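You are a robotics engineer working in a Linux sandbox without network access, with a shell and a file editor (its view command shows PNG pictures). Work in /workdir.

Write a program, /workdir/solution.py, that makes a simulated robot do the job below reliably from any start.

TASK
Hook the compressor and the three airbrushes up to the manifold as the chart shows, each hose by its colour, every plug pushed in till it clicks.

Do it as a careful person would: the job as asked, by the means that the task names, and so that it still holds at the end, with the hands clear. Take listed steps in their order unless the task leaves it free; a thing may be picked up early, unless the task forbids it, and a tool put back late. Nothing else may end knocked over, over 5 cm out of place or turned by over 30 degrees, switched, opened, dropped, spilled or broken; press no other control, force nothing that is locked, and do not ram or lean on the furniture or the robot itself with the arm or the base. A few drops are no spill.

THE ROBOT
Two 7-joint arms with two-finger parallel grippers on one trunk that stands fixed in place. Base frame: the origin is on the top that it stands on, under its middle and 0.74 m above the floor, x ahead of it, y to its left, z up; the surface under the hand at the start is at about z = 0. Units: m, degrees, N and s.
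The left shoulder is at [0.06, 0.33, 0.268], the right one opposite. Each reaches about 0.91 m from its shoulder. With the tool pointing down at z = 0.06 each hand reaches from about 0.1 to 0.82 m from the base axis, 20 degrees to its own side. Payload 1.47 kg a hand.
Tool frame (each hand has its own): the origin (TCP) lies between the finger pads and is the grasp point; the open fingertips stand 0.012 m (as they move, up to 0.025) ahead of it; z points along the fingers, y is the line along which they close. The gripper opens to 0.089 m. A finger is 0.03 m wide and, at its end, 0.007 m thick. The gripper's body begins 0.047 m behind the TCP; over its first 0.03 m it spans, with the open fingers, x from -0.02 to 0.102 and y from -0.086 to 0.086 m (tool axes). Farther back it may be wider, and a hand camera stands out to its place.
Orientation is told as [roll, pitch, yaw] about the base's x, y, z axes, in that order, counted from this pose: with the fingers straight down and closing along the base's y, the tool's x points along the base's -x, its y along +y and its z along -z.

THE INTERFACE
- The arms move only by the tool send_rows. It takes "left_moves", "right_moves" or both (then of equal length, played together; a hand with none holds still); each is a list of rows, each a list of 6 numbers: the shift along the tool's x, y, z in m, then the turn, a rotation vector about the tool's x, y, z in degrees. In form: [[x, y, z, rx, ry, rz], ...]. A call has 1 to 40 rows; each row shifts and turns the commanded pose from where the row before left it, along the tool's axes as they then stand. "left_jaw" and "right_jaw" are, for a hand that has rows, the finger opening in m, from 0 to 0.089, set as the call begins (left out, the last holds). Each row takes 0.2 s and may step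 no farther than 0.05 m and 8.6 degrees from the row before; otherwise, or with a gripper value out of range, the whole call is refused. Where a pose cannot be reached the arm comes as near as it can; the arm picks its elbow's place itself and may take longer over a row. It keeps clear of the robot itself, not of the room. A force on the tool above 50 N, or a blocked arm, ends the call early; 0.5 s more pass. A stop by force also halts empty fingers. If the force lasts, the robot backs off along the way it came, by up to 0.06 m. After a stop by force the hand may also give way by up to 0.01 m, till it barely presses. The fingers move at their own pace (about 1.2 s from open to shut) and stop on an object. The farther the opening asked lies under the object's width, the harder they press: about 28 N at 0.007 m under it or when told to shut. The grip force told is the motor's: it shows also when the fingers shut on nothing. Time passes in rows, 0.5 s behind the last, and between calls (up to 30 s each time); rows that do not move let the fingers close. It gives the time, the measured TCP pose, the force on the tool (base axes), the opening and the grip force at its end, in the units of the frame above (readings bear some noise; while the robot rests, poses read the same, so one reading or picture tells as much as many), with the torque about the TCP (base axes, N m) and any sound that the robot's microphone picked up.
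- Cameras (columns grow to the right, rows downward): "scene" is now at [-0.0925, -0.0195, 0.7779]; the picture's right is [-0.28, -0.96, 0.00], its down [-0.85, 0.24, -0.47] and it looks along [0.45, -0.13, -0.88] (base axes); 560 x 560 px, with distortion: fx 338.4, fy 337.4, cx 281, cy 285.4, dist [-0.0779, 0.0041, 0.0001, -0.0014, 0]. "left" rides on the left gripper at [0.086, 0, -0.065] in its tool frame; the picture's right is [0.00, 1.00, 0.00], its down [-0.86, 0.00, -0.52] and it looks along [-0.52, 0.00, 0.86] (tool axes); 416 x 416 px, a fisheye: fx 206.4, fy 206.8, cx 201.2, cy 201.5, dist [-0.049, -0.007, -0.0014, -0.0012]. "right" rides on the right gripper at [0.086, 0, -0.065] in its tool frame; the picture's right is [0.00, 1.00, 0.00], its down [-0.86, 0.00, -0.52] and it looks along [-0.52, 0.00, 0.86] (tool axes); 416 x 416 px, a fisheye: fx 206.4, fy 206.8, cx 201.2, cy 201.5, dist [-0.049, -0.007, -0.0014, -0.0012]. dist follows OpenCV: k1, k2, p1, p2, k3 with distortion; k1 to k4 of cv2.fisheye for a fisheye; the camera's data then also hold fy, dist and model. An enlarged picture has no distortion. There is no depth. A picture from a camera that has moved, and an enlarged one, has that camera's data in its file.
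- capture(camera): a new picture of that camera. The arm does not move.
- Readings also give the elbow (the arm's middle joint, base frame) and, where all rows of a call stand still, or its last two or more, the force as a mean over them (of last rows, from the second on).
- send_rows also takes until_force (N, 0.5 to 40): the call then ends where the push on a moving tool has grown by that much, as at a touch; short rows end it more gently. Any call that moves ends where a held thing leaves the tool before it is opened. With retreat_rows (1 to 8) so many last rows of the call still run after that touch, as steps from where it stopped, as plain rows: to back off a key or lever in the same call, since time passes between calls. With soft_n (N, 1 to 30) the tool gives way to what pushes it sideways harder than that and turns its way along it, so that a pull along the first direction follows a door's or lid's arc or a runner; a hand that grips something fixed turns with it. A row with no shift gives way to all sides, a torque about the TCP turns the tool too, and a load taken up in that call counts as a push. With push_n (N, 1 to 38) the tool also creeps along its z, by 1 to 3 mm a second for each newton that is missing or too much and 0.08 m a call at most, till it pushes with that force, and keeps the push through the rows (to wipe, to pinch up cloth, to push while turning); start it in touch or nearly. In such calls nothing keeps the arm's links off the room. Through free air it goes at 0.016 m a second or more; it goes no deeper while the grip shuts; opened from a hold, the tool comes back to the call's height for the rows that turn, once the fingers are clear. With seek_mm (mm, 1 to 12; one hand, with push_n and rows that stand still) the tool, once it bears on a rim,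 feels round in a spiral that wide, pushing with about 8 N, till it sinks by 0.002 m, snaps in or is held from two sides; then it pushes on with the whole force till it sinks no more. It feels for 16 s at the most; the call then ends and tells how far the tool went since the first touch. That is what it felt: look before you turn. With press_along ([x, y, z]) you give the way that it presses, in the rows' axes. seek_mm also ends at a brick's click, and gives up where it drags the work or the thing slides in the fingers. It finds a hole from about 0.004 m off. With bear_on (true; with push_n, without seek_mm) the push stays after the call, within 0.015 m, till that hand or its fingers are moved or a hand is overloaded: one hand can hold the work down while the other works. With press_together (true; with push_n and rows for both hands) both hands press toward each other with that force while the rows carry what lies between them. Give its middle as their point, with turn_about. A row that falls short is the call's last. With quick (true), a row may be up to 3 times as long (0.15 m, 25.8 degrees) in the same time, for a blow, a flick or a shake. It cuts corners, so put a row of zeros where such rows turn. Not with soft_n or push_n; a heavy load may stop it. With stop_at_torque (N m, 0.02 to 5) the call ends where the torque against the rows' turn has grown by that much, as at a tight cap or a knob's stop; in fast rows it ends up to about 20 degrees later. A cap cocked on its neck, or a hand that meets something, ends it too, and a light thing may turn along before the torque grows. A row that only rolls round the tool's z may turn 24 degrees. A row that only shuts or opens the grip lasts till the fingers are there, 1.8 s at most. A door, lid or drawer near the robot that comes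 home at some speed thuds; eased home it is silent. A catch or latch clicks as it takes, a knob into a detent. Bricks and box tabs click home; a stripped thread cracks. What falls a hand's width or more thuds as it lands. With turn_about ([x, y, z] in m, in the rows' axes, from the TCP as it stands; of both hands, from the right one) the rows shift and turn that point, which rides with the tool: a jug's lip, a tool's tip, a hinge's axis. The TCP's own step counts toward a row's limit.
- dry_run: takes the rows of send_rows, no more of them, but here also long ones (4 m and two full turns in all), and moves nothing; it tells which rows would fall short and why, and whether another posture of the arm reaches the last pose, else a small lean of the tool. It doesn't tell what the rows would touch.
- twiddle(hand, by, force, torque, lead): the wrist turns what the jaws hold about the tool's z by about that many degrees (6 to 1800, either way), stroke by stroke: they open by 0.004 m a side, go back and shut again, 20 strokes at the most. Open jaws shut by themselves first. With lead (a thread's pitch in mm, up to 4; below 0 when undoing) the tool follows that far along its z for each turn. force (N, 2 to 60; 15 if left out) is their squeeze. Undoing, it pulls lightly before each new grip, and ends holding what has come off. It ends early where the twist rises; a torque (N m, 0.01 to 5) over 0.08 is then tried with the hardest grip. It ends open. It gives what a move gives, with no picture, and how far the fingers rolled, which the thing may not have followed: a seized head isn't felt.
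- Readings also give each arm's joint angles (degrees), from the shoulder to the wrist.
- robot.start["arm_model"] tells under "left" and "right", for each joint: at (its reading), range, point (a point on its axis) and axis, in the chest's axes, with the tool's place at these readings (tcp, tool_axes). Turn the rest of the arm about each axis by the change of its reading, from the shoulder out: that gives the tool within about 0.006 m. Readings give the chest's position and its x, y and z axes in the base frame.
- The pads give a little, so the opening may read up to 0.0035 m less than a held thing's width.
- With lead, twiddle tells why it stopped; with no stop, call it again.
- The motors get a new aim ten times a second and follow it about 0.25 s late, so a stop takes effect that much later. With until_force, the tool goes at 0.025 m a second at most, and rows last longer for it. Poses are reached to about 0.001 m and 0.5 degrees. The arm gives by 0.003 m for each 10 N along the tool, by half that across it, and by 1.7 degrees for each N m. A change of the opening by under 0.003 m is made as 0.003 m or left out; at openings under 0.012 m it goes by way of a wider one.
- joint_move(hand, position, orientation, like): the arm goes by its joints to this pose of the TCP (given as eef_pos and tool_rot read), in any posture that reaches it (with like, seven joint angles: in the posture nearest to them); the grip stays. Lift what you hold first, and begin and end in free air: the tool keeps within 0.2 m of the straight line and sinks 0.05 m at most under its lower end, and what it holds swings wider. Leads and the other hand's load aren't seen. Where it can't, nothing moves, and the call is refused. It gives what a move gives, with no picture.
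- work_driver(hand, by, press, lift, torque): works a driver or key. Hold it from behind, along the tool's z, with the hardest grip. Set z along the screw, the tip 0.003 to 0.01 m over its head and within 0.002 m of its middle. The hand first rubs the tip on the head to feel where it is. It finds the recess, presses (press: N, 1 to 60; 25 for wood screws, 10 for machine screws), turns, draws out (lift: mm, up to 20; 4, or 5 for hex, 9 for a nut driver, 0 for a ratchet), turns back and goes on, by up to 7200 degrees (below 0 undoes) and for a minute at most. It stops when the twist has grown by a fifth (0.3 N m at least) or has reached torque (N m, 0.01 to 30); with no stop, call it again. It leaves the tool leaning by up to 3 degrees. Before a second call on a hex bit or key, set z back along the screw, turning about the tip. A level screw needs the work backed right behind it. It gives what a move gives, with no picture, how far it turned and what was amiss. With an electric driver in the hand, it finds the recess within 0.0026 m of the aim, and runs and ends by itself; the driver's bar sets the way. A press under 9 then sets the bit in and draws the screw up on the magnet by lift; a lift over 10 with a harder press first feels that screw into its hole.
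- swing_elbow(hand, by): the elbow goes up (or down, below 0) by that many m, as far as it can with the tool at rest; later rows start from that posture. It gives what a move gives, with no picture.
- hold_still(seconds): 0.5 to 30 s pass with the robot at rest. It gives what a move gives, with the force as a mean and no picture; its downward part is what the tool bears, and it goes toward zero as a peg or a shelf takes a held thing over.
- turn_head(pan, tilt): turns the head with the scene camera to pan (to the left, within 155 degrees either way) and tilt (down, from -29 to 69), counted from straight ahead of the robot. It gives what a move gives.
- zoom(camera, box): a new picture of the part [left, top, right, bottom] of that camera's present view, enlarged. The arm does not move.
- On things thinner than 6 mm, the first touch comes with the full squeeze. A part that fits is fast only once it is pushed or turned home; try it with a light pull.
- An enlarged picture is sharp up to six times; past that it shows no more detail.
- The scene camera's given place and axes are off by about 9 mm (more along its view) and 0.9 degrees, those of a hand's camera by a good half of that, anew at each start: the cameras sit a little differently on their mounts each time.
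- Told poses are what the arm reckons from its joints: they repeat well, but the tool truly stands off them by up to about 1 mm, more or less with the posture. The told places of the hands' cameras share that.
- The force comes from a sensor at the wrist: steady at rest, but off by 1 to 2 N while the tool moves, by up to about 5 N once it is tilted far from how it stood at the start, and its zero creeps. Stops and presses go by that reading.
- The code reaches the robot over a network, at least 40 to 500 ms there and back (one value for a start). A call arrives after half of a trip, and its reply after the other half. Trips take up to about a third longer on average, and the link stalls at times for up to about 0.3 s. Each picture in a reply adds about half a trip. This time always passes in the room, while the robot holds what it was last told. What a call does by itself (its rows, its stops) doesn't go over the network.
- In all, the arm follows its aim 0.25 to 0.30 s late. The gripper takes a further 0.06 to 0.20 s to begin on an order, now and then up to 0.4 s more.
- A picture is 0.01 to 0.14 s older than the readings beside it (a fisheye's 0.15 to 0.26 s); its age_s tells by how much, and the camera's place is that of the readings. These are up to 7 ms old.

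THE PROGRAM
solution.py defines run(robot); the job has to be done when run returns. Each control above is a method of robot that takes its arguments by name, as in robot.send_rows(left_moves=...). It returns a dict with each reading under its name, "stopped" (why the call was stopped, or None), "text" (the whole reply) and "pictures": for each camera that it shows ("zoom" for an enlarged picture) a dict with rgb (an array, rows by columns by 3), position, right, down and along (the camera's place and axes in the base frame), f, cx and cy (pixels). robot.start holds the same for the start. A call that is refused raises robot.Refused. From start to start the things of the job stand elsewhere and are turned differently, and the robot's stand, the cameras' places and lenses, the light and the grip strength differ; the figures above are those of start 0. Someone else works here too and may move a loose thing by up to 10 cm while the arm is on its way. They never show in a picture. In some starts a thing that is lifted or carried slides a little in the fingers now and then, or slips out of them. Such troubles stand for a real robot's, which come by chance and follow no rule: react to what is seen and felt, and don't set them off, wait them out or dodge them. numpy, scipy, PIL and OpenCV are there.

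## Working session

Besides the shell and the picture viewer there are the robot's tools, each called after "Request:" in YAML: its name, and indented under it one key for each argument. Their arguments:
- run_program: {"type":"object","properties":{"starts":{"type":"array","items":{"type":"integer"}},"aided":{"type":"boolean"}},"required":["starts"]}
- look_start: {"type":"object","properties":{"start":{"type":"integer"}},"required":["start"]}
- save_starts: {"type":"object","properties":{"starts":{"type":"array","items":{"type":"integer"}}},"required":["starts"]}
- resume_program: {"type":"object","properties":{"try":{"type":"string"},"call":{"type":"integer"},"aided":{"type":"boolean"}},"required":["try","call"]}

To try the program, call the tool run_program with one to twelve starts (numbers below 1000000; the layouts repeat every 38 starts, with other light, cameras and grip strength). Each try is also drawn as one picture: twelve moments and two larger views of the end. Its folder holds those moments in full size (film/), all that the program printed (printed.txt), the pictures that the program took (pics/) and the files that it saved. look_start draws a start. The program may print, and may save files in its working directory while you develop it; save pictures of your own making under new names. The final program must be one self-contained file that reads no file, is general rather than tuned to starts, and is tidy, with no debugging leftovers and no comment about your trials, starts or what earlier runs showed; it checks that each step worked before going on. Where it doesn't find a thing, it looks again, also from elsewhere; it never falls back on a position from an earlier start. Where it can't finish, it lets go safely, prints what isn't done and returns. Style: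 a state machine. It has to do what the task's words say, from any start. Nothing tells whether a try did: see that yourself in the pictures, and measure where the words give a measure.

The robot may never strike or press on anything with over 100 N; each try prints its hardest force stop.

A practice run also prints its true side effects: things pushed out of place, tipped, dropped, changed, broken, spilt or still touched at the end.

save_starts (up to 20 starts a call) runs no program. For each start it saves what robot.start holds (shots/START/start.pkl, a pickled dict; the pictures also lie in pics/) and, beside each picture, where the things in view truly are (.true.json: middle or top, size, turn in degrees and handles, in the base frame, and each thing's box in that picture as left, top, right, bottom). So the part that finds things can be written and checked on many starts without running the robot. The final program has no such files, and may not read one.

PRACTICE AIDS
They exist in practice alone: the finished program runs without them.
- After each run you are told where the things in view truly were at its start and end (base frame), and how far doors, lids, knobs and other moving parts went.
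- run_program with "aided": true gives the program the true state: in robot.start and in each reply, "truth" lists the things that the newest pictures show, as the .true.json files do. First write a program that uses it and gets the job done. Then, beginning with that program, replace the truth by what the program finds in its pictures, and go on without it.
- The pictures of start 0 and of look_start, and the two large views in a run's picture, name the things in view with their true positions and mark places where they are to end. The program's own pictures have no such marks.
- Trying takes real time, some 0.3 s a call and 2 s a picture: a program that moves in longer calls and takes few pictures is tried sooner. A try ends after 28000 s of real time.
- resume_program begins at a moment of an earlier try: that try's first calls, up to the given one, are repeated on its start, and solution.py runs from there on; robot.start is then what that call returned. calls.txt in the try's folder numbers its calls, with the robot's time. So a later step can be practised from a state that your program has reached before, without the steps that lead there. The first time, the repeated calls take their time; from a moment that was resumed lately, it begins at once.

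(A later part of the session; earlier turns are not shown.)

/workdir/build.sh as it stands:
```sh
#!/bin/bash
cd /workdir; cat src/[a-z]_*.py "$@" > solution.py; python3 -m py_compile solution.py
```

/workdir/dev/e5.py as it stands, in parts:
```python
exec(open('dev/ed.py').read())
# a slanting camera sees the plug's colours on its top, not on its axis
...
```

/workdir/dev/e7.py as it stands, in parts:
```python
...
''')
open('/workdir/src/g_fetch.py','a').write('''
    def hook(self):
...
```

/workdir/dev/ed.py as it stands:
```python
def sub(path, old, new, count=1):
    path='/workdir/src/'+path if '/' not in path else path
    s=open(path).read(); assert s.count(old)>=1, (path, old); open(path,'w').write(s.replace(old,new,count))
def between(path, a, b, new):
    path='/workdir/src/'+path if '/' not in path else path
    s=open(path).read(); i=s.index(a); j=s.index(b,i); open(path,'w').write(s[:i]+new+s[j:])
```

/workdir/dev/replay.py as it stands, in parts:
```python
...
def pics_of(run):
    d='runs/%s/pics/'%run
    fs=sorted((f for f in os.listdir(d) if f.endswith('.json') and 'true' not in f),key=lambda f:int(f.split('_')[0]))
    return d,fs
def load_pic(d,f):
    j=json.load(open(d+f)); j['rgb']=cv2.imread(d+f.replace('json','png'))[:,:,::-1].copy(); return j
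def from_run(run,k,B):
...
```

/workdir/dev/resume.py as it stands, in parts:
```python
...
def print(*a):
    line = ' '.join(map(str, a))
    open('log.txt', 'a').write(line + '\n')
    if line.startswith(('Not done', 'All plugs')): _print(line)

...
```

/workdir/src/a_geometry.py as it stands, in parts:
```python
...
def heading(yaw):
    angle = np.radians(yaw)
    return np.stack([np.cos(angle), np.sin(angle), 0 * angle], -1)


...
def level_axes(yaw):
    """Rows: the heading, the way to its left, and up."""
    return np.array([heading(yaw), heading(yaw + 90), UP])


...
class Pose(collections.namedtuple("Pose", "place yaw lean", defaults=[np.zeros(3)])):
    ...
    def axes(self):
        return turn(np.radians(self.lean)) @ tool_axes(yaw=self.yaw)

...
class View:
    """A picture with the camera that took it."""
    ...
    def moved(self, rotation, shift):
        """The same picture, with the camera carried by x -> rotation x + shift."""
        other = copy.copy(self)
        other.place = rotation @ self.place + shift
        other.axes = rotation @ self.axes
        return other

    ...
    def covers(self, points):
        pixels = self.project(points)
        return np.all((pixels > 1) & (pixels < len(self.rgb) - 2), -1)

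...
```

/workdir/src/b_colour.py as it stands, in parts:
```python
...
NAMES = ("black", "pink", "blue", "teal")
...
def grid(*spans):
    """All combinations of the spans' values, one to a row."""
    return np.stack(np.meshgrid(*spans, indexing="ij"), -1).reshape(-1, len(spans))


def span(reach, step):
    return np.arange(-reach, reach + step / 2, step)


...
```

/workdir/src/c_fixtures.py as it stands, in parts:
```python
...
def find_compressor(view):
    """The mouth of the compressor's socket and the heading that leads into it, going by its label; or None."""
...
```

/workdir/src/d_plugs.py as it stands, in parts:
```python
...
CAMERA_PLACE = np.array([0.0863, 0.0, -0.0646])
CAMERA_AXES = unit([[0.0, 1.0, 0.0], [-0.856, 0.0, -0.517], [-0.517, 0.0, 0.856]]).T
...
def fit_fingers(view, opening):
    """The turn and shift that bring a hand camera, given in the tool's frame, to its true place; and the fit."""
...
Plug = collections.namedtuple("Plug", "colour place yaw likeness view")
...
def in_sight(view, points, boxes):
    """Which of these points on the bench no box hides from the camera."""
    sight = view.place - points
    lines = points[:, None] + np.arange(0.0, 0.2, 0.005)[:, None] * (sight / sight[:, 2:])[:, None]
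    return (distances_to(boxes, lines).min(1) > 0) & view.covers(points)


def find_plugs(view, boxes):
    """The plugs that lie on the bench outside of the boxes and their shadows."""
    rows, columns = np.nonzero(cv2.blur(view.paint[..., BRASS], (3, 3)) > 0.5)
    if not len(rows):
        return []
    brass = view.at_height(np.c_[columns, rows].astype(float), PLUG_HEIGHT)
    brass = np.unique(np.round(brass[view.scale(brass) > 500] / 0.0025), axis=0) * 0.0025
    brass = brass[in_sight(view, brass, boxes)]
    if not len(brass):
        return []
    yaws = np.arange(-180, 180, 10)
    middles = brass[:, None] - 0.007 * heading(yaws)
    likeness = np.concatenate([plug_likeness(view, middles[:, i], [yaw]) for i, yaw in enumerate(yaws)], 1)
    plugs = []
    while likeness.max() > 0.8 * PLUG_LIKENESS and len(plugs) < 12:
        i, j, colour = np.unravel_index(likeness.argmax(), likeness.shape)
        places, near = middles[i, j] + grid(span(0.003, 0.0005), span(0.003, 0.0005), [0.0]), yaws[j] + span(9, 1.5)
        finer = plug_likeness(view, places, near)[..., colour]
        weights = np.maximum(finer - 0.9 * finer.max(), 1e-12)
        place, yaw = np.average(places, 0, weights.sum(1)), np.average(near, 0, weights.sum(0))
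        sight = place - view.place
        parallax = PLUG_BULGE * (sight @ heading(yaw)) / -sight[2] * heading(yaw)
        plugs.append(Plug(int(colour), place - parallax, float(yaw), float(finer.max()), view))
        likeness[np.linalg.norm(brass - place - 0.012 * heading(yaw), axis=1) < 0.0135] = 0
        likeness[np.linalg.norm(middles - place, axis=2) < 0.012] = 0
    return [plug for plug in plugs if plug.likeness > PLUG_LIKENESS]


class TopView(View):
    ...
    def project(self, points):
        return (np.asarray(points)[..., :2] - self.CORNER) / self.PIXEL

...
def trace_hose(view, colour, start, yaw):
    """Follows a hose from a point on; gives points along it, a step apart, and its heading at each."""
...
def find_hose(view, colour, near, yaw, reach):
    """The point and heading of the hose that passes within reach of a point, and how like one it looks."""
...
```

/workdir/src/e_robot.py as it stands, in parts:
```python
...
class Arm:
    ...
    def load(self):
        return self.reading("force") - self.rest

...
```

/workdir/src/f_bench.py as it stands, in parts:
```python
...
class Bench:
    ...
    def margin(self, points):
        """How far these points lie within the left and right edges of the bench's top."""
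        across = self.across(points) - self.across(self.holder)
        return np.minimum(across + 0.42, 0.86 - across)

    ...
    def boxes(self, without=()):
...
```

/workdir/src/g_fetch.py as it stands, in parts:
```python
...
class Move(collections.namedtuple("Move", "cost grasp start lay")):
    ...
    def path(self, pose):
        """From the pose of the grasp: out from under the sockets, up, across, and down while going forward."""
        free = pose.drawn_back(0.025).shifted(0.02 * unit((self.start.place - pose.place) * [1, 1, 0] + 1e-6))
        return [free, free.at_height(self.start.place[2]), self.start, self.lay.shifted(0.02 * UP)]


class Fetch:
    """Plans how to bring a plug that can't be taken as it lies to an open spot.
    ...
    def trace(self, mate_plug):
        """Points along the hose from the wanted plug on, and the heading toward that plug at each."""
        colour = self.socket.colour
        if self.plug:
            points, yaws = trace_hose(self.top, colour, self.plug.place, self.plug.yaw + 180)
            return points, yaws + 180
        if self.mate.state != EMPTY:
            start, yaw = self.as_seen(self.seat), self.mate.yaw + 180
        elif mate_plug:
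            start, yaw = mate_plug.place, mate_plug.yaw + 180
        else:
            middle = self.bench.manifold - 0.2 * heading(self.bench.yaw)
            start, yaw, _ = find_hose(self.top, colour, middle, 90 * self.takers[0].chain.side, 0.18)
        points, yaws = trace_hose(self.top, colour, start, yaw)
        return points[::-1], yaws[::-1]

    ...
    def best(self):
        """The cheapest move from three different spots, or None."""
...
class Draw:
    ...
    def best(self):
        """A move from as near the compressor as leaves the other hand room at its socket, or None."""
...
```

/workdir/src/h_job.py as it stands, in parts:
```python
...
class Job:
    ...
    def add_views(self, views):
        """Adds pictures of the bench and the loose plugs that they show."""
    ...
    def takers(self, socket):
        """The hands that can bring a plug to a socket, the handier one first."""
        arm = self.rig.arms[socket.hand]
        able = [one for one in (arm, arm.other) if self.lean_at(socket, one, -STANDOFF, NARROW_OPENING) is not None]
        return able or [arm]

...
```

View /workdir/v/a.png

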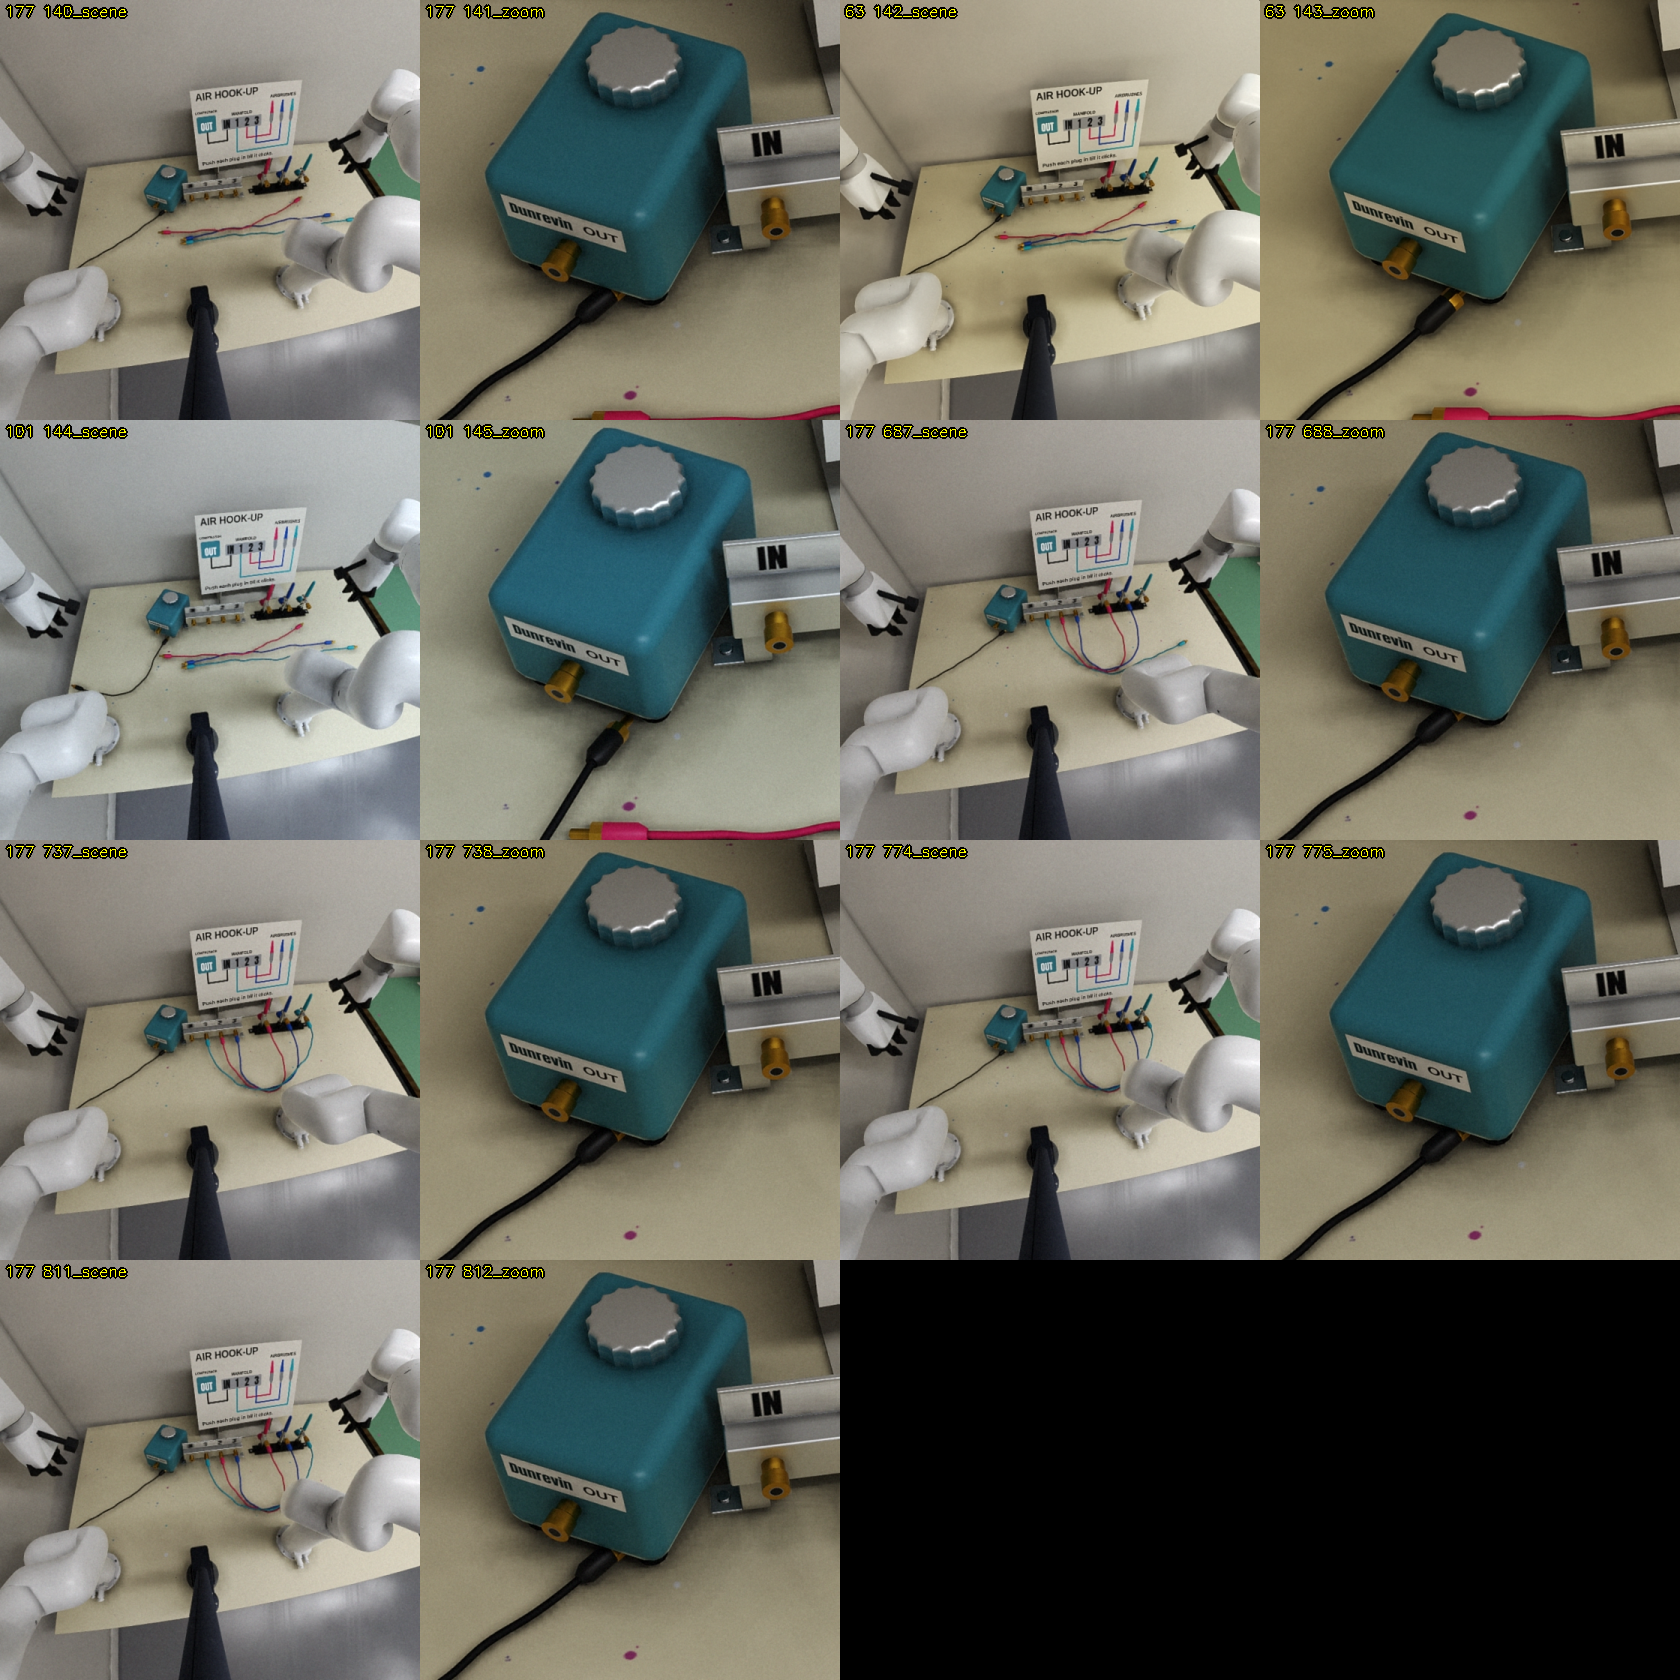

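```bash
cd /workdir && python3 - <<'EOF'
exec(open('dev/ed.py').read())
sub('src/g_fetch.py','''            middle = self.bench.manifold - 0.2 * heading(self.bench.yaw)
            start, yaw, _ = find_hose(self.top, colour, middle, 90 * self.takers[0].chain.side, 0.18)
''','''            middles = self.bench.manifold + grid([-0.2], span(0.3, 0.1), [0.0]) @ level_axes(self.bench.yaw)
            found = [find_hose(self.top, colour, middle, -90 * self.takers[0].chain.side, 0.18) for middle in middles]
            points, yaws = trace_hose(self.top, colour, *max(found, key=lambda spot: spot[2])[:2])
            start, yaw = points[-1], yaws[-1] + 180
''')
sub('src/f_bench.py','np.minimum(across + 0.42, 0.86 - across)','np.minimum(across + 0.405, 0.86 - across)')
EOF
./build.sh; cat > dev/t177.py <<'EOF'
exec(open('dev/replay.py').read())
np.set_printoptions(precision=3)
job=from_run('054_start177',25,(.468,-.405)); b=job.bench; d,fs=pics_of('054_start177')
V=lambda n: View(load_pic(d,'%03d_zoom.json'%n)).moved(*job.rig.correction)
for n in (141,738):
    b.outlet.mouth,b.outlet.yaw=find_compressor(V(n)); job.rig.boxes=b.boxes()
    job.views,job.plugs=[],[]; job.add_views([V(n+i) for i in (1,2,3)])
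    print([(NAMES[p.colour],p.place[:2]) for p in job.plugs])
    for s in b.fixed[0], b.outlet:
        f=Fetch(job.rig,b,s,job.takers(s),job.views,None,None); print(s.name,len(f.points),f.points[0],f.points[-1],f.far_plug); f.best()
    for s in b.fixed[1:]:
        f=Fetch(job.rig,b,s,job.takers(s),job.views,None,None); print(s.name,len(f.points),f.points[0],f.points[-1])
EOF
python3 dev/t177.py
```

```text
[('teal', array([0.268, 0.026])), ('blue', array([0.284, 0.024])), ('pink', array([0.324, 0.107])), ('pink', array([ 0.397, -0.468])), ('blue', array([ 0.302, -0.571])), ('black', array([0.436, 0.126]))]
manifold IN 54 [0.416 0.067 0.004] [0.225 0.438 0.004] [0.165 0.542 0.004]
  fetch manifold IN unseen: left hose lean(0, 0) at [0.393 0.148] 302 to [0.213 0.073] 268 h0.10 c0.24 over0 t0
compressor 54 [0.225 0.438 0.004] [0.416 0.067 0.004] [ 0.42  -0.052  0.004]
  fetch compressor unseen: left hose lean(0, -28) at [0.253 0.389] 116 to [0.343 0.328] 106 h0.10 c0.18 over0 t0
port 3 78 [0.289 0.026 0.004] [ 0.306 -0.583  0.004]
port 2 75 [0.323 0.09  0.004] [ 0.405 -0.477  0.004]
port 1 47 [0.27  0.005 0.004] [ 0.26  -0.36   0.004]
pink airbrush 75 [ 0.405 -0.477  0.004] [0.323 0.09  0.004]
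blue airbrush 78 [ 0.306 -0.583  0.004] [0.289 0.026 0.004]
teal airbrush 47 [ 0.26  -0.36   0.004] [0.27  0.005 0.004]
[('black', array([0.436, 0.126]))]
manifold IN 54 [0.416 0.068 0.004] [0.225 0.438 0.004] [0.165 0.542 0.004]
  fetch manifold IN unseen: left hose lean(0, 0) at [0.357 0.201] 129 to [0.267 0.171] 99 h0.10 c0.18 over0 t0
compressor 54 [0.224 0.439 0.004] [0.416 0.068 0.004] [ 0.42  -0.052  0.004]
  fetch compressor unseen: left hose lean(0, -28) at [0.258 0.375] 116 to [0.348 0.314] 105 h0.10 c0.19 over0 t0
port 3 84 [ 0.458 -0.21   0.004] [ 0.451 -0.456  0.004]
port 2 82 [ 0.456 -0.144  0.004] [ 0.449 -0.36   0.004]
port 1 94 [ 0.428 -0.08   0.004] [ 0.456 -0.551  0.004]
pink airbrush 82 [ 0.449 -0.361  0.004] [ 0.457 -0.146  0.004]
blue airbrush 84 [ 0.452 -0.455  0.004] [ 0.457 -0.211  0.004]
teal airbrush 94 [ 0.456 -0.551  0.004] [ 0.429 -0.08   0.004]
```

```bash
cd /workdir && python3 - <<'EOF'
exec(open('dev/ed.py').read())
sub('src/d_plugs.py','''        plugs.append(Plug(int(colour), place - parallax, float(yaw), float(finer.max()), view))
''','''        if in_sight(view, place + 0.012 * heading([yaw]), boxes)[0]:
            plugs.append(Plug(int(colour), place - parallax, float(yaw), float(finer.max()), view))
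''')
EOF
./build.sh; python3 dev/t177.py | grep '^\['; cat > dev/t_allplugs.py <<'EOF'
exec(open('dev/replay.py').read())
import glob
np.set_printoptions(precision=3)
seen=set()
for d in sorted(glob.glob('runs/0[2-5]*'),reverse=True):
    run=os.path.basename(d); k=int(run.split('start')[1]); lay=k%38
    if k in seen or lay>25: continue
    try:
        t=json.load(open('shots/%d/pics/000_scene.true.json'%lay))['things']
        B=[x for x in t if x['name']=='blue airbrush'][0]['centre']
        job=from_run(run,lay,B)
    except Exception as e: continue
    seen.add(k); T=[x for x in t if 'plug' in x['name']]
    false=[(NAMES[p.colour],p.place[:2]) for p in job.plugs if not any(NAMES[p.colour] in x['name'] and math.dist(x['centre'][:2],p.place[:2])<.015 for x in T)]
    miss=[(x['name'][:5],x['centre'][:2]) for x in T if not any(NAMES[p.colour] in x['name'] and math.dist(x['centre'][:2],p.place[:2])<.015 for p in job.plugs)]
    print(run,len(job.plugs),'extra',false,'missed',miss)
EOF
python3 dev/t_allplugs.py
```

```text
[('teal', array([0.268, 0.026])), ('blue', array([0.284, 0.024])), ('pink', array([0.324, 0.107])), ('pink', array([ 0.397, -0.468])), ('blue', array([ 0.302, -0.571]))]
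[]
054_start63 6 extra [] missed [('black', [0.491, -0.221]), ('teal ', [0.264, -0.661])]
054_start177 6 extra [] missed [('black', [0.491, -0.221]), ('teal ', [0.264, -0.661])]
054_start101 7 extra [] missed [('black', [0.491, -0.221])]
053_start61 8 extra [] missed []
053_start51 8 extra [] missed []
053_start50 6 extra [] missed [('blue ', [0.266, -0.431]), ('teal ', [0.181, -0.476])]
050_start25 7 extra [] missed [('black', [0.491, -0.221])]
047_start23 8 extra [] missed []
042_start24 7 extra [] missed [('teal ', [0.198, -0.375])]
042_start22 8 extra [] missed []
042_start21 7 extra [] missed [('teal ', [0.269, -0.454])]
042_start20 6 extra [] missed [('blue ', [0.269, -0.448]), ('teal ', [0.22, -0.559])]
041_start56 7 extra [] missed [('teal ', [0.208, -0.552])]
041_start53 7 extra [] missed [('teal ', [0.193, -0.389])]
041_start48 6 extra [] missed [('teal ', [0.214, 0.369]), ('teal ', [0.172, -0.316])]
039_start9770 8 extra [] missed []
039_start38044 7 extra [] missed [('teal ', [0.24, -0.454])]
039_start190131 7 extra [] missed [('teal ', [0.21, -0.449])]
038_start9 7 extra [] missed [('teal ', [0.224, -0.394])]
038_start19 7 extra [] missed [('teal ', [0.248, -0.35])]
038_start14 7 extra [] missed [('teal ', [0.177, -0.374])]
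038_start13 8 extra [] missed []
038_start12 6 extra [] missed [('blue ', [0.266, -0.431]), ('teal ', [0.181, -0.476])]
038_start0 7 extra [] missed [('teal ', [0.219, -0.447])]
032_start7 7 extra [] missed [('teal ', [0.238, -0.42])]
032_start5 7 extra [] missed [('teal ', [0.174, -0.309])]
032_start3 7 extra [] missed [('teal ', [0.27, -0.412])]
032_start11 7 extra [] missed [('teal ', [0.2, -0.352])]
032_start1 7 extra [] missed [('teal ', [0.163, -0.472])]
031_start8 7 extra [] missed [('teal ', [0.258, -0.504])]
031_start16 7 extra [] missed [('blue ', [0.257, -0.353])]
031_start15 7 extra [] missed [('teal ', [0.193, -0.389])]
031_start10 6 extra [] missed [('teal ', [0.214, 0.369]), ('teal ', [0.172, -0.316])]
030_start18 7 extra [] missed [('teal ', [0.208, -0.552])]
030_start17 7 extra [] missed [('teal ', [0.21, -0.449])]
026_start6 7 extra [] missed [('teal ', [0.24, -0.454])]
026_start4 8 extra [] missed []
```

Request:
save_starts:
  starts: [3800,3839,3878,3917,3956,3995,4034,4073,4112,4151,4190,4229,4268,4307,4346,4385,4424,4463,4502,4541]

```text
shots/3800: start.pkl, pics/000_scene.true.json, pics/000_right.true.json, pics/000_left.true.json
shots/3839: start.pkl, pics/000_scene.true.json, pics/000_right.true.json, pics/000_left.true.json
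shots/3878: start.pkl, pics/000_scene.true.json, pics/000_right.true.json, pics/000_left.true.json
shots/3917: start.pkl, pics/000_scene.true.json, pics/000_right.true.json, pics/000_left.true.json
shots/3956: start.pkl, pics/000_scene.true.json, pics/000_right.true.json, pics/000_left.true.json
shots/3995: start.pkl, pics/000_scene.true.json, pics/000_right.true.json, pics/000_left.true.json
shots/4034: start.pkl, pics/000_scene.true.json, pics/000_right.true.json, pics/000_left.true.json
shots/4073: start.pkl, pics/000_scene.true.json, pics/000_right.true.json, pics/000_left.true.json
shots/4112: start.pkl, pics/000_scene.true.json, pics/000_right.true.json, pics/000_left.true.json
shots/4151: start.pkl, pics/000_scene.true.json, pics/000_right.true.json, pics/000_left.true.json
shots/4190: start.pkl, pics/000_scene.true.json, pics/000_right.true.json, pics/000_left.true.json
shots/4229: start.pkl, pics/000_scene.true.json, pics/000_right.true.json, pics/000_left.true.json
shots/4268: start.pkl, pics/000_scene.true.json, pics/000_right.true.json, pics/000_left.true.json
shots/4307: start.pkl, pics/000_scene.true.json, pics/000_right.true.json, pics/000_left.true.json
shots/4346: start.pkl, pics/000_scene.true.json, pics/000_right.true.json, pics/000_left.true.json
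shots/4385: start.pkl, pics/000_scene.true.json, pics/000_right.true.json, pics/000_left.true.json
shots/4424: start.pkl, pics/000_scene.true.json, pics/000_right.true.json, pics/000_left.true.json
shots/4463: start.pkl, pics/000_scene.true.json, pics/000_right.true.json, pics/000_left.true.json
shots/4502: start.pkl, pics/000_scene.true.json, pics/000_right.true.json, pics/000_left.true.json
shots/4541: start.pkl, pics/000_scene.true.json, pics/000_right.true.json, pics/000_left.true.json
```

```bash
cd /workdir; ls shots | wc -l; python3 -c "
import json;print(json.dumps(json.load(open('shots/3/pics/000_scene.true.json')))[:900])"
```

```text
46
{"time_s": 0.0, "things": [{"name": "black airbrush hose", "centre": [0.411, -0.04, 0.004], "corners": [[0.394, -0.239, 0.007], [0.394, -0.239, 0.007], [0.428, 0.16, 0.007], [0.428, 0.16, 0.007]], "top_z": 0.007, "box": [206, 274, 328, 283]}, {"name": "black hose plug", "centre": [0.43, 0.182, 0.007], "size": [0.016, 0.016, 0.05], "yaw": -5.0, "tilt": 90, "foot_top_z": [-0.003, 0.018], "box": [191, 280, 207, 286]}, {"name": "black hose plug", "centre": [0.392, -0.262, 0.007], "size": [0.016, 0.016, 0.05], "yaw": -5.0, "tilt": 90, "foot_top_z": [-0.003, 0.018], "box": [328, 272, 344, 277]}, {"name": "pink airbrush hose", "centre": [0.367, -0.11, 0.004], "corners": [[0.361, 0.166, 0.007], [0.377, -0.384, 0.007], [0.377, -0.384, 0.007], [0.361, 0.166, 0.007]], "top_z": 0.007, "box": [205, 272, 373, 302]}, {"name": "pink hose plug", "centre": [0.362, 0.189, 0.007], "size": [0.016, 0.016, 0.0
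```

Request:
save_starts:
  starts: [7600,7639,7678,7717,7756,7795,7834,7873,7912,7951,7990,8029,8068,8107,8146,8185,8224,8263,8302,8341]

```text
shots/7600: start.pkl, pics/000_scene.true.json, pics/000_right.true.json, pics/000_left.true.json
shots/7639: start.pkl, pics/000_scene.true.json, pics/000_right.true.json, pics/000_left.true.json
shots/7678: start.pkl, pics/000_scene.true.json, pics/000_right.true.json, pics/000_left.true.json
shots/7717: start.pkl, pics/000_scene.true.json, pics/000_right.true.json, pics/000_left.true.json
shots/7756: start.pkl, pics/000_scene.true.json, pics/000_right.true.json, pics/000_left.true.json
shots/7795: start.pkl, pics/000_scene.true.json, pics/000_right.true.json, pics/000_left.true.json
shots/7834: start.pkl, pics/000_scene.true.json, pics/000_right.true.json, pics/000_left.true.json
shots/7873: start.pkl, pics/000_scene.true.json, pics/000_right.true.json, pics/000_left.true.json
shots/7912: start.pkl, pics/000_scene.true.json, pics/000_right.true.json, pics/000_left.true.json
shots/7951: start.pkl, pics/000_scene.true.json, pics/000_right.true.json, pics/000_left.true.json
shots/7990: start.pkl, pics/000_scene.true.json, pics/000_right.true.json, pics/000_left.true.json
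shots/8029: start.pkl, pics/000_scene.true.json, pics/000_right.true.json, pics/000_left.true.json
shots/8068: start.pkl, pics/000_scene.true.json, pics/000_right.true.json, pics/000_left.true.json
shots/8107: start.pkl, pics/000_scene.true.json, pics/000_right.true.json, pics/000_left.true.json
shots/8146: start.pkl, pics/000_scene.true.json, pics/000_right.true.json, pics/000_left.true.json
shots/8185: start.pkl, pics/000_scene.true.json, pics/000_right.true.json, pics/000_left.true.json
shots/8224: start.pkl, pics/000_scene.true.json, pics/000_right.true.json, pics/000_left.true.json
shots/8263: start.pkl, pics/000_scene.true.json, pics/000_right.true.json, pics/000_left.true.json
shots/8302: start.pkl, pics/000_scene.true.json, pics/000_right.true.json, pics/000_left.true.json
shots/8341: start.pkl, pics/000_scene.true.json, pics/000_right.true.json, pics/000_left.true.json
```

Request:
save_starts:
  starts: [380005,380044,380083,380122,380161,380200,380239,380278,380317,380356,380395,380434,380473,380512,380551,380590,380629,380668,380707,380746]

```text
shots/380005: start.pkl, pics/000_scene.true.json, pics/000_right.true.json, pics/000_left.true.json
shots/380044: start.pkl, pics/000_scene.true.json, pics/000_right.true.json, pics/000_left.true.json
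shots/380083: start.pkl, pics/000_scene.true.json, pics/000_right.true.json, pics/000_left.true.json
shots/380122: start.pkl, pics/000_scene.true.json, pics/000_right.true.json, pics/000_left.true.json
shots/380161: start.pkl, pics/000_scene.true.json, pics/000_right.true.json, pics/000_left.true.json
shots/380200: start.pkl, pics/000_scene.true.json, pics/000_right.true.json, pics/000_left.true.json
shots/380239: start.pkl, pics/000_scene.true.json, pics/000_right.true.json, pics/000_left.true.json
shots/380278: start.pkl, pics/000_scene.true.json, pics/000_right.true.json, pics/000_left.true.json
shots/380317: start.pkl, pics/000_scene.true.json, pics/000_right.true.json, pics/000_left.true.json
shots/380356: start.pkl, pics/000_scene.true.json, pics/000_right.true.json, pics/000_left.true.json
shots/380395: start.pkl, pics/000_scene.true.json, pics/000_right.true.json, pics/000_left.true.json
shots/380434: start.pkl, pics/000_scene.true.json, pics/000_right.true.json, pics/000_left.true.json
shots/380473: start.pkl, pics/000_scene.true.json, pics/000_right.true.json, pics/000_left.true.json
shots/380512: start.pkl, pics/000_scene.true.json, pics/000_right.true.json, pics/000_left.true.json
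shots/380551: start.pkl, pics/000_scene.true.json, pics/000_right.true.json, pics/000_left.true.json
shots/380590: start.pkl, pics/000_scene.true.json, pics/000_right.true.json, pics/000_left.true.json
shots/380629: start.pkl, pics/000_scene.true.json, pics/000_right.true.json, pics/000_left.true.json
shots/380668: start.pkl, pics/000_scene.true.json, pics/000_right.true.json, pics/000_left.true.json
shots/380707: start.pkl, pics/000_scene.true.json, pics/000_right.true.json, pics/000_left.true.json
shots/380746: start.pkl, pics/000_scene.true.json, pics/000_right.true.json, pics/000_left.true.json
```

Request:
save_starts:
  starts: [760005,760044,760083,760122,760161,760200,760239,760278,760317,760356,760395,760434,760473,760512,760551,760590,760629,760668,760707,760746]

```text
shots/760005: start.pkl, pics/000_scene.true.json, pics/000_right.true.json, pics/000_left.true.json
shots/760044: start.pkl, pics/000_scene.true.json, pics/000_right.true.json, pics/000_left.true.json
shots/760083: start.pkl, pics/000_scene.true.json, pics/000_right.true.json, pics/000_left.true.json
shots/760122: start.pkl, pics/000_scene.true.json, pics/000_right.true.json, pics/000_left.true.json
shots/760161: start.pkl, pics/000_scene.true.json, pics/000_right.true.json, pics/000_left.true.json
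shots/760200: start.pkl, pics/000_scene.true.json, pics/000_right.true.json, pics/000_left.true.json
shots/760239: start.pkl, pics/000_scene.true.json, pics/000_right.true.json, pics/000_left.true.json
shots/760278: start.pkl, pics/000_scene.true.json, pics/000_right.true.json, pics/000_left.true.json
shots/760317: start.pkl, pics/000_scene.true.json, pics/000_right.true.json, pics/000_left.true.json
shots/760356: start.pkl, pics/000_scene.true.json, pics/000_right.true.json, pics/000_left.true.json
shots/760395: start.pkl, pics/000_scene.true.json, pics/000_right.true.json, pics/000_left.true.json
shots/760434: start.pkl, pics/000_scene.true.json, pics/000_right.true.json, pics/000_left.true.json
shots/760473: start.pkl, pics/000_scene.true.json, pics/000_right.true.json, pics/000_left.true.json
shots/760512: start.pkl, pics/000_scene.true.json, pics/000_right.true.json, pics/000_left.true.json
shots/760551: start.pkl, pics/000_scene.true.json, pics/000_right.true.json, pics/000_left.true.json
shots/760590: start.pkl, pics/000_scene.true.json, pics/000_right.true.json, pics/000_left.true.json
shots/760629: start.pkl, pics/000_scene.true.json, pics/000_right.true.json, pics/000_left.true.json
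shots/760668: start.pkl, pics/000_scene.true.json, pics/000_right.true.json, pics/000_left.true.json
shots/760707: start.pkl, pics/000_scene.true.json, pics/000_right.true.json, pics/000_left.true.json
shots/760746: start.pkl, pics/000_scene.true.json, pics/000_right.true.json, pics/000_left.true.json
```

Request:
save_starts:
  starts: [19002,19041,19080,19119,19158,19197,19236,19275,19314,19353,19392,19431,19470,19509,19548,19587,19626,19665,19704,19743]

```text
shots/19002: start.pkl, pics/000_scene.true.json, pics/000_right.true.json, pics/000_left.true.json
shots/19041: start.pkl, pics/000_scene.true.json, pics/000_right.true.json, pics/000_left.true.json
shots/19080: start.pkl, pics/000_scene.true.json, pics/000_right.true.json, pics/000_left.true.json
shots/19119: start.pkl, pics/000_scene.true.json, pics/000_right.true.json, pics/000_left.true.json
shots/19158: start.pkl, pics/000_scene.true.json, pics/000_right.true.json, pics/000_left.true.json
shots/19197: start.pkl, pics/000_scene.true.json, pics/000_right.true.json, pics/000_left.true.json
shots/19236: start.pkl, pics/000_scene.true.json, pics/000_right.true.json, pics/000_left.true.json
shots/19275: start.pkl, pics/000_scene.true.json, pics/000_right.true.json, pics/000_left.true.json
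shots/19314: start.pkl, pics/000_scene.true.json, pics/000_right.true.json, pics/000_left.true.json
shots/19353: start.pkl, pics/000_scene.true.json, pics/000_right.true.json, pics/000_left.true.json
shots/19392: start.pkl, pics/000_scene.true.json, pics/000_right.true.json, pics/000_left.true.json
shots/19431: start.pkl, pics/000_scene.true.json, pics/000_right.true.json, pics/000_left.true.json
shots/19470: start.pkl, pics/000_scene.true.json, pics/000_right.true.json, pics/000_left.true.json
shots/19509: start.pkl, pics/000_scene.true.json, pics/000_right.true.json, pics/000_left.true.json
shots/19548: start.pkl, pics/000_scene.true.json, pics/000_right.true.json, pics/000_left.true.json
shots/19587: start.pkl, pics/000_scene.true.json, pics/000_right.true.json, pics/000_left.true.json
shots/19626: start.pkl, pics/000_scene.true.json, pics/000_right.true.json, pics/000_left.true.json
shots/19665: start.pkl, pics/000_scene.true.json, pics/000_right.true.json, pics/000_left.true.json
shots/19704: start.pkl, pics/000_scene.true.json, pics/000_right.true.json, pics/000_left.true.json
shots/19743: start.pkl, pics/000_scene.true.json, pics/000_right.true.json, pics/000_left.true.json
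```

```bash
cd /workdir && cat > dev/t_ext.py <<'EOF'
exec(open('dev/replay.py').read())
import glob,pickle
np.set_printoptions(precision=2,suppress=True)
def feats(d):
    out={}
    for cam in ('scene','left','right'):
        j=load_pic(d,'000_%s.json'%cam); rgb=j['rgb'].astype(np.float32); v=View(j)
        pts=grid(np.arange(.12,.4,.004),np.arange(-.5,.3,.004),[0.]); pts=pts[v.covers(pts)]
        px=v.project(pts).round().astype(int).clip(2,len(rgb)-3); c=rgb[px[:,1],px[:,0]]
        ok=c.sum(1)>np.percentile(c.sum(1),40); m=np.median(c[ok],0)
        g=rgb.mean(2); hp=np.abs(g-cv2.blur(g,(3,3)))[px[:,1],px[:,0]]
        out[cam+' light']=m.mean(); out[cam+' r/b']=m[0]/m[2]; out[cam+' g']=2*m[1]/(m[0]+m[2]); out[cam+' grain']=np.median(hp)/m.mean()*100
        gr=np.hypot(cv2.Sobel(g,5,1,0),cv2.Sobel(g,5,0,1)); gs=cv2.GaussianBlur(g,(0,0),1.5); g2=np.hypot(cv2.Sobel(gs,5,1,0),cv2.Sobel(gs,5,0,1))
        out[cam+' sharp']=np.percentile(gr,99.5)/np.percentile(g2,99.5); out[cam+' clip']=(c.max(1)>252).mean()
        if cam!='scene':
            turned=Rotation.from_matrix(v.axes@CAMERA_AXES.T).as_matrix(); place=v.place-turned@CAMERA_PLACE
            t=v.moved(turned.T,-turned.T@place); r,s,share=fit_fingers(t,.0889); off=(r@t.place+s-t.place)@t.axes*1000
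            out[cam+' along']=off[2]; out[cam+' side']=off[0]; out[cam+' down']=off[1]
        else: out['scene z']=v.place[2]; out['scene f']=v.focal[0]
    return out
dirs={int(os.path.basename(d)):d+'/pics/' for d in glob.glob('shots/*') if os.path.exists(d+'/pics/000_left.json')}
ran={}
for d in glob.glob('runs/0[2-5]*'):
    if os.path.exists(d+'/pics/000_left.json') and len(os.listdir(d+'/pics'))>200: ran[int(d.split('start')[1])]=d+'/pics/'
dirs.update(ran); ks=sorted(dirs)
with Pool(8) as p: F=p.map(feats,[dirs[k] for k in ks])
pickle.dump((ks,F,set(ran)),open('dev/ext.pkl','wb'))
for n in F[0]:
    x=np.array([f[n] for f in F]); o=np.argsort(x); r=np.array([k in ran for k in ks])
    print('%-12s ran %.2f..%.2f | low'%(n,x[r].min(),x[r].max()),*['%d:%.2f'%(ks[i],x[i]) for i in o[:2]],'| high',*['%d:%.2f'%(ks[i],x[i]) for i in o[:-3:-1]])
EOF
python3 dev/t_ext.py
```

```text
scene light  ran 123.67..197.33 | low 4502:113.67 25:123.67 | high 19080:204.67 4541:203.33
scene r/b    ran 1.07..1.76 | low 760707:1.01 760434:1.01 | high 139:1.76 4151:1.62
scene g      ran 1.03..1.09 | low 4541:1.01 4112:1.02 | high 4502:1.11 19275:1.10
scene grain  ran 0.26..1.03 | low 4112:0.23 8224:0.23 | high 8302:1.12 20:1.03
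scene sharp  ran 1.81..2.47 | low 3:1.81 380200:1.84 | high 2:2.47 19041:2.46
scene clip   ran 0.00..0.00 | low 0:0.00 1:0.00 | high 17:0.00 760746:0.00
scene z      ran 0.77..0.79 | low 3840:0.77 190131:0.77 | high 760551:0.80 760668:0.79
scene f      ran 277.40..345.20 | low 760122:276.10 380200:276.70 | high 9:345.20 7873:345.20
left light   ran 116.00..205.00 | low 12:116.00 4502:118.00 | high 4112:225.67 8:205.00
left r/b     ran 1.08..1.56 | low 380200:1.02 19470:1.06 | high 25:1.56 4151:1.51
left g       ran 1.02..1.11 | low 19314:1.01 4112:1.01 | high 19002:1.11 139:1.11
left grain   ran 0.23..1.15 | low 21:0.23 760668:0.24 | high 12:1.15 380746:1.06
left sharp   ran 1.52..2.19 | low 3917:1.48 380356:1.50 | high 7678:2.26 19158:2.25
left clip    ran 0.00..0.00 | low 0:0.00 1:0.00 | high 8:0.00 63:0.00
left along   ran -0.32..21.43 | low 7795:-0.32 61:-0.32 | high 8029:26.89 7873:26.80
left side    ran -6.51..9.40 | low 380590:-6.94 760200:-6.69 | high 6:9.40 4385:8.53
left down    ran -13.43..-0.30 | low 8029:-13.55 11:-13.43 | high 4268:0.33 380317:0.14
right light  ran 108.00..202.33 | low 3840:108.00 4502:108.67 | high 4541:212.33 8224:208.00
right r/b    ran 1.08..1.60 | low 23:1.08 4112:1.09 | high 139:1.60 19626:1.58
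right g      ran 1.02..1.10 | low 19626:1.00 4112:1.01 | high 24:1.10 63:1.09
right grain  ran 0.25..1.11 | low 8224:0.21 19080:0.23 | high 2:1.11 760590:1.03
right sharp  ran 1.46..2.16 | low 380005:1.45 380512:1.46 | high 4151:2.19 139:2.16
right clip   ran 0.00..0.00 | low 0:0.00 2:0.00 | high 7678:0.00 190131:0.00
right along  ran -0.27..37.50 | low 190131:-0.27 8146:0.13 | high 139:37.50 3956:34.62
right side   ran -7.82..6.22 | low 8302:-8.24 380590:-8.06 | high 3839:7.37 190131:6.22
right down   ran -10.81..0.09 | low 19587:-14.88 8341:-13.21 | high 23:0.09 3917:-0.21
```

```bash
cd /workdir && ./build.sh && python3 dev/unused.py; awk 'length>120{print FILENAME": "FNR}' solution.py; rm -rf old/src_v11; cp -r src old/src_v11; nproc
```

```text
unused: []
undefined: set()
2
```

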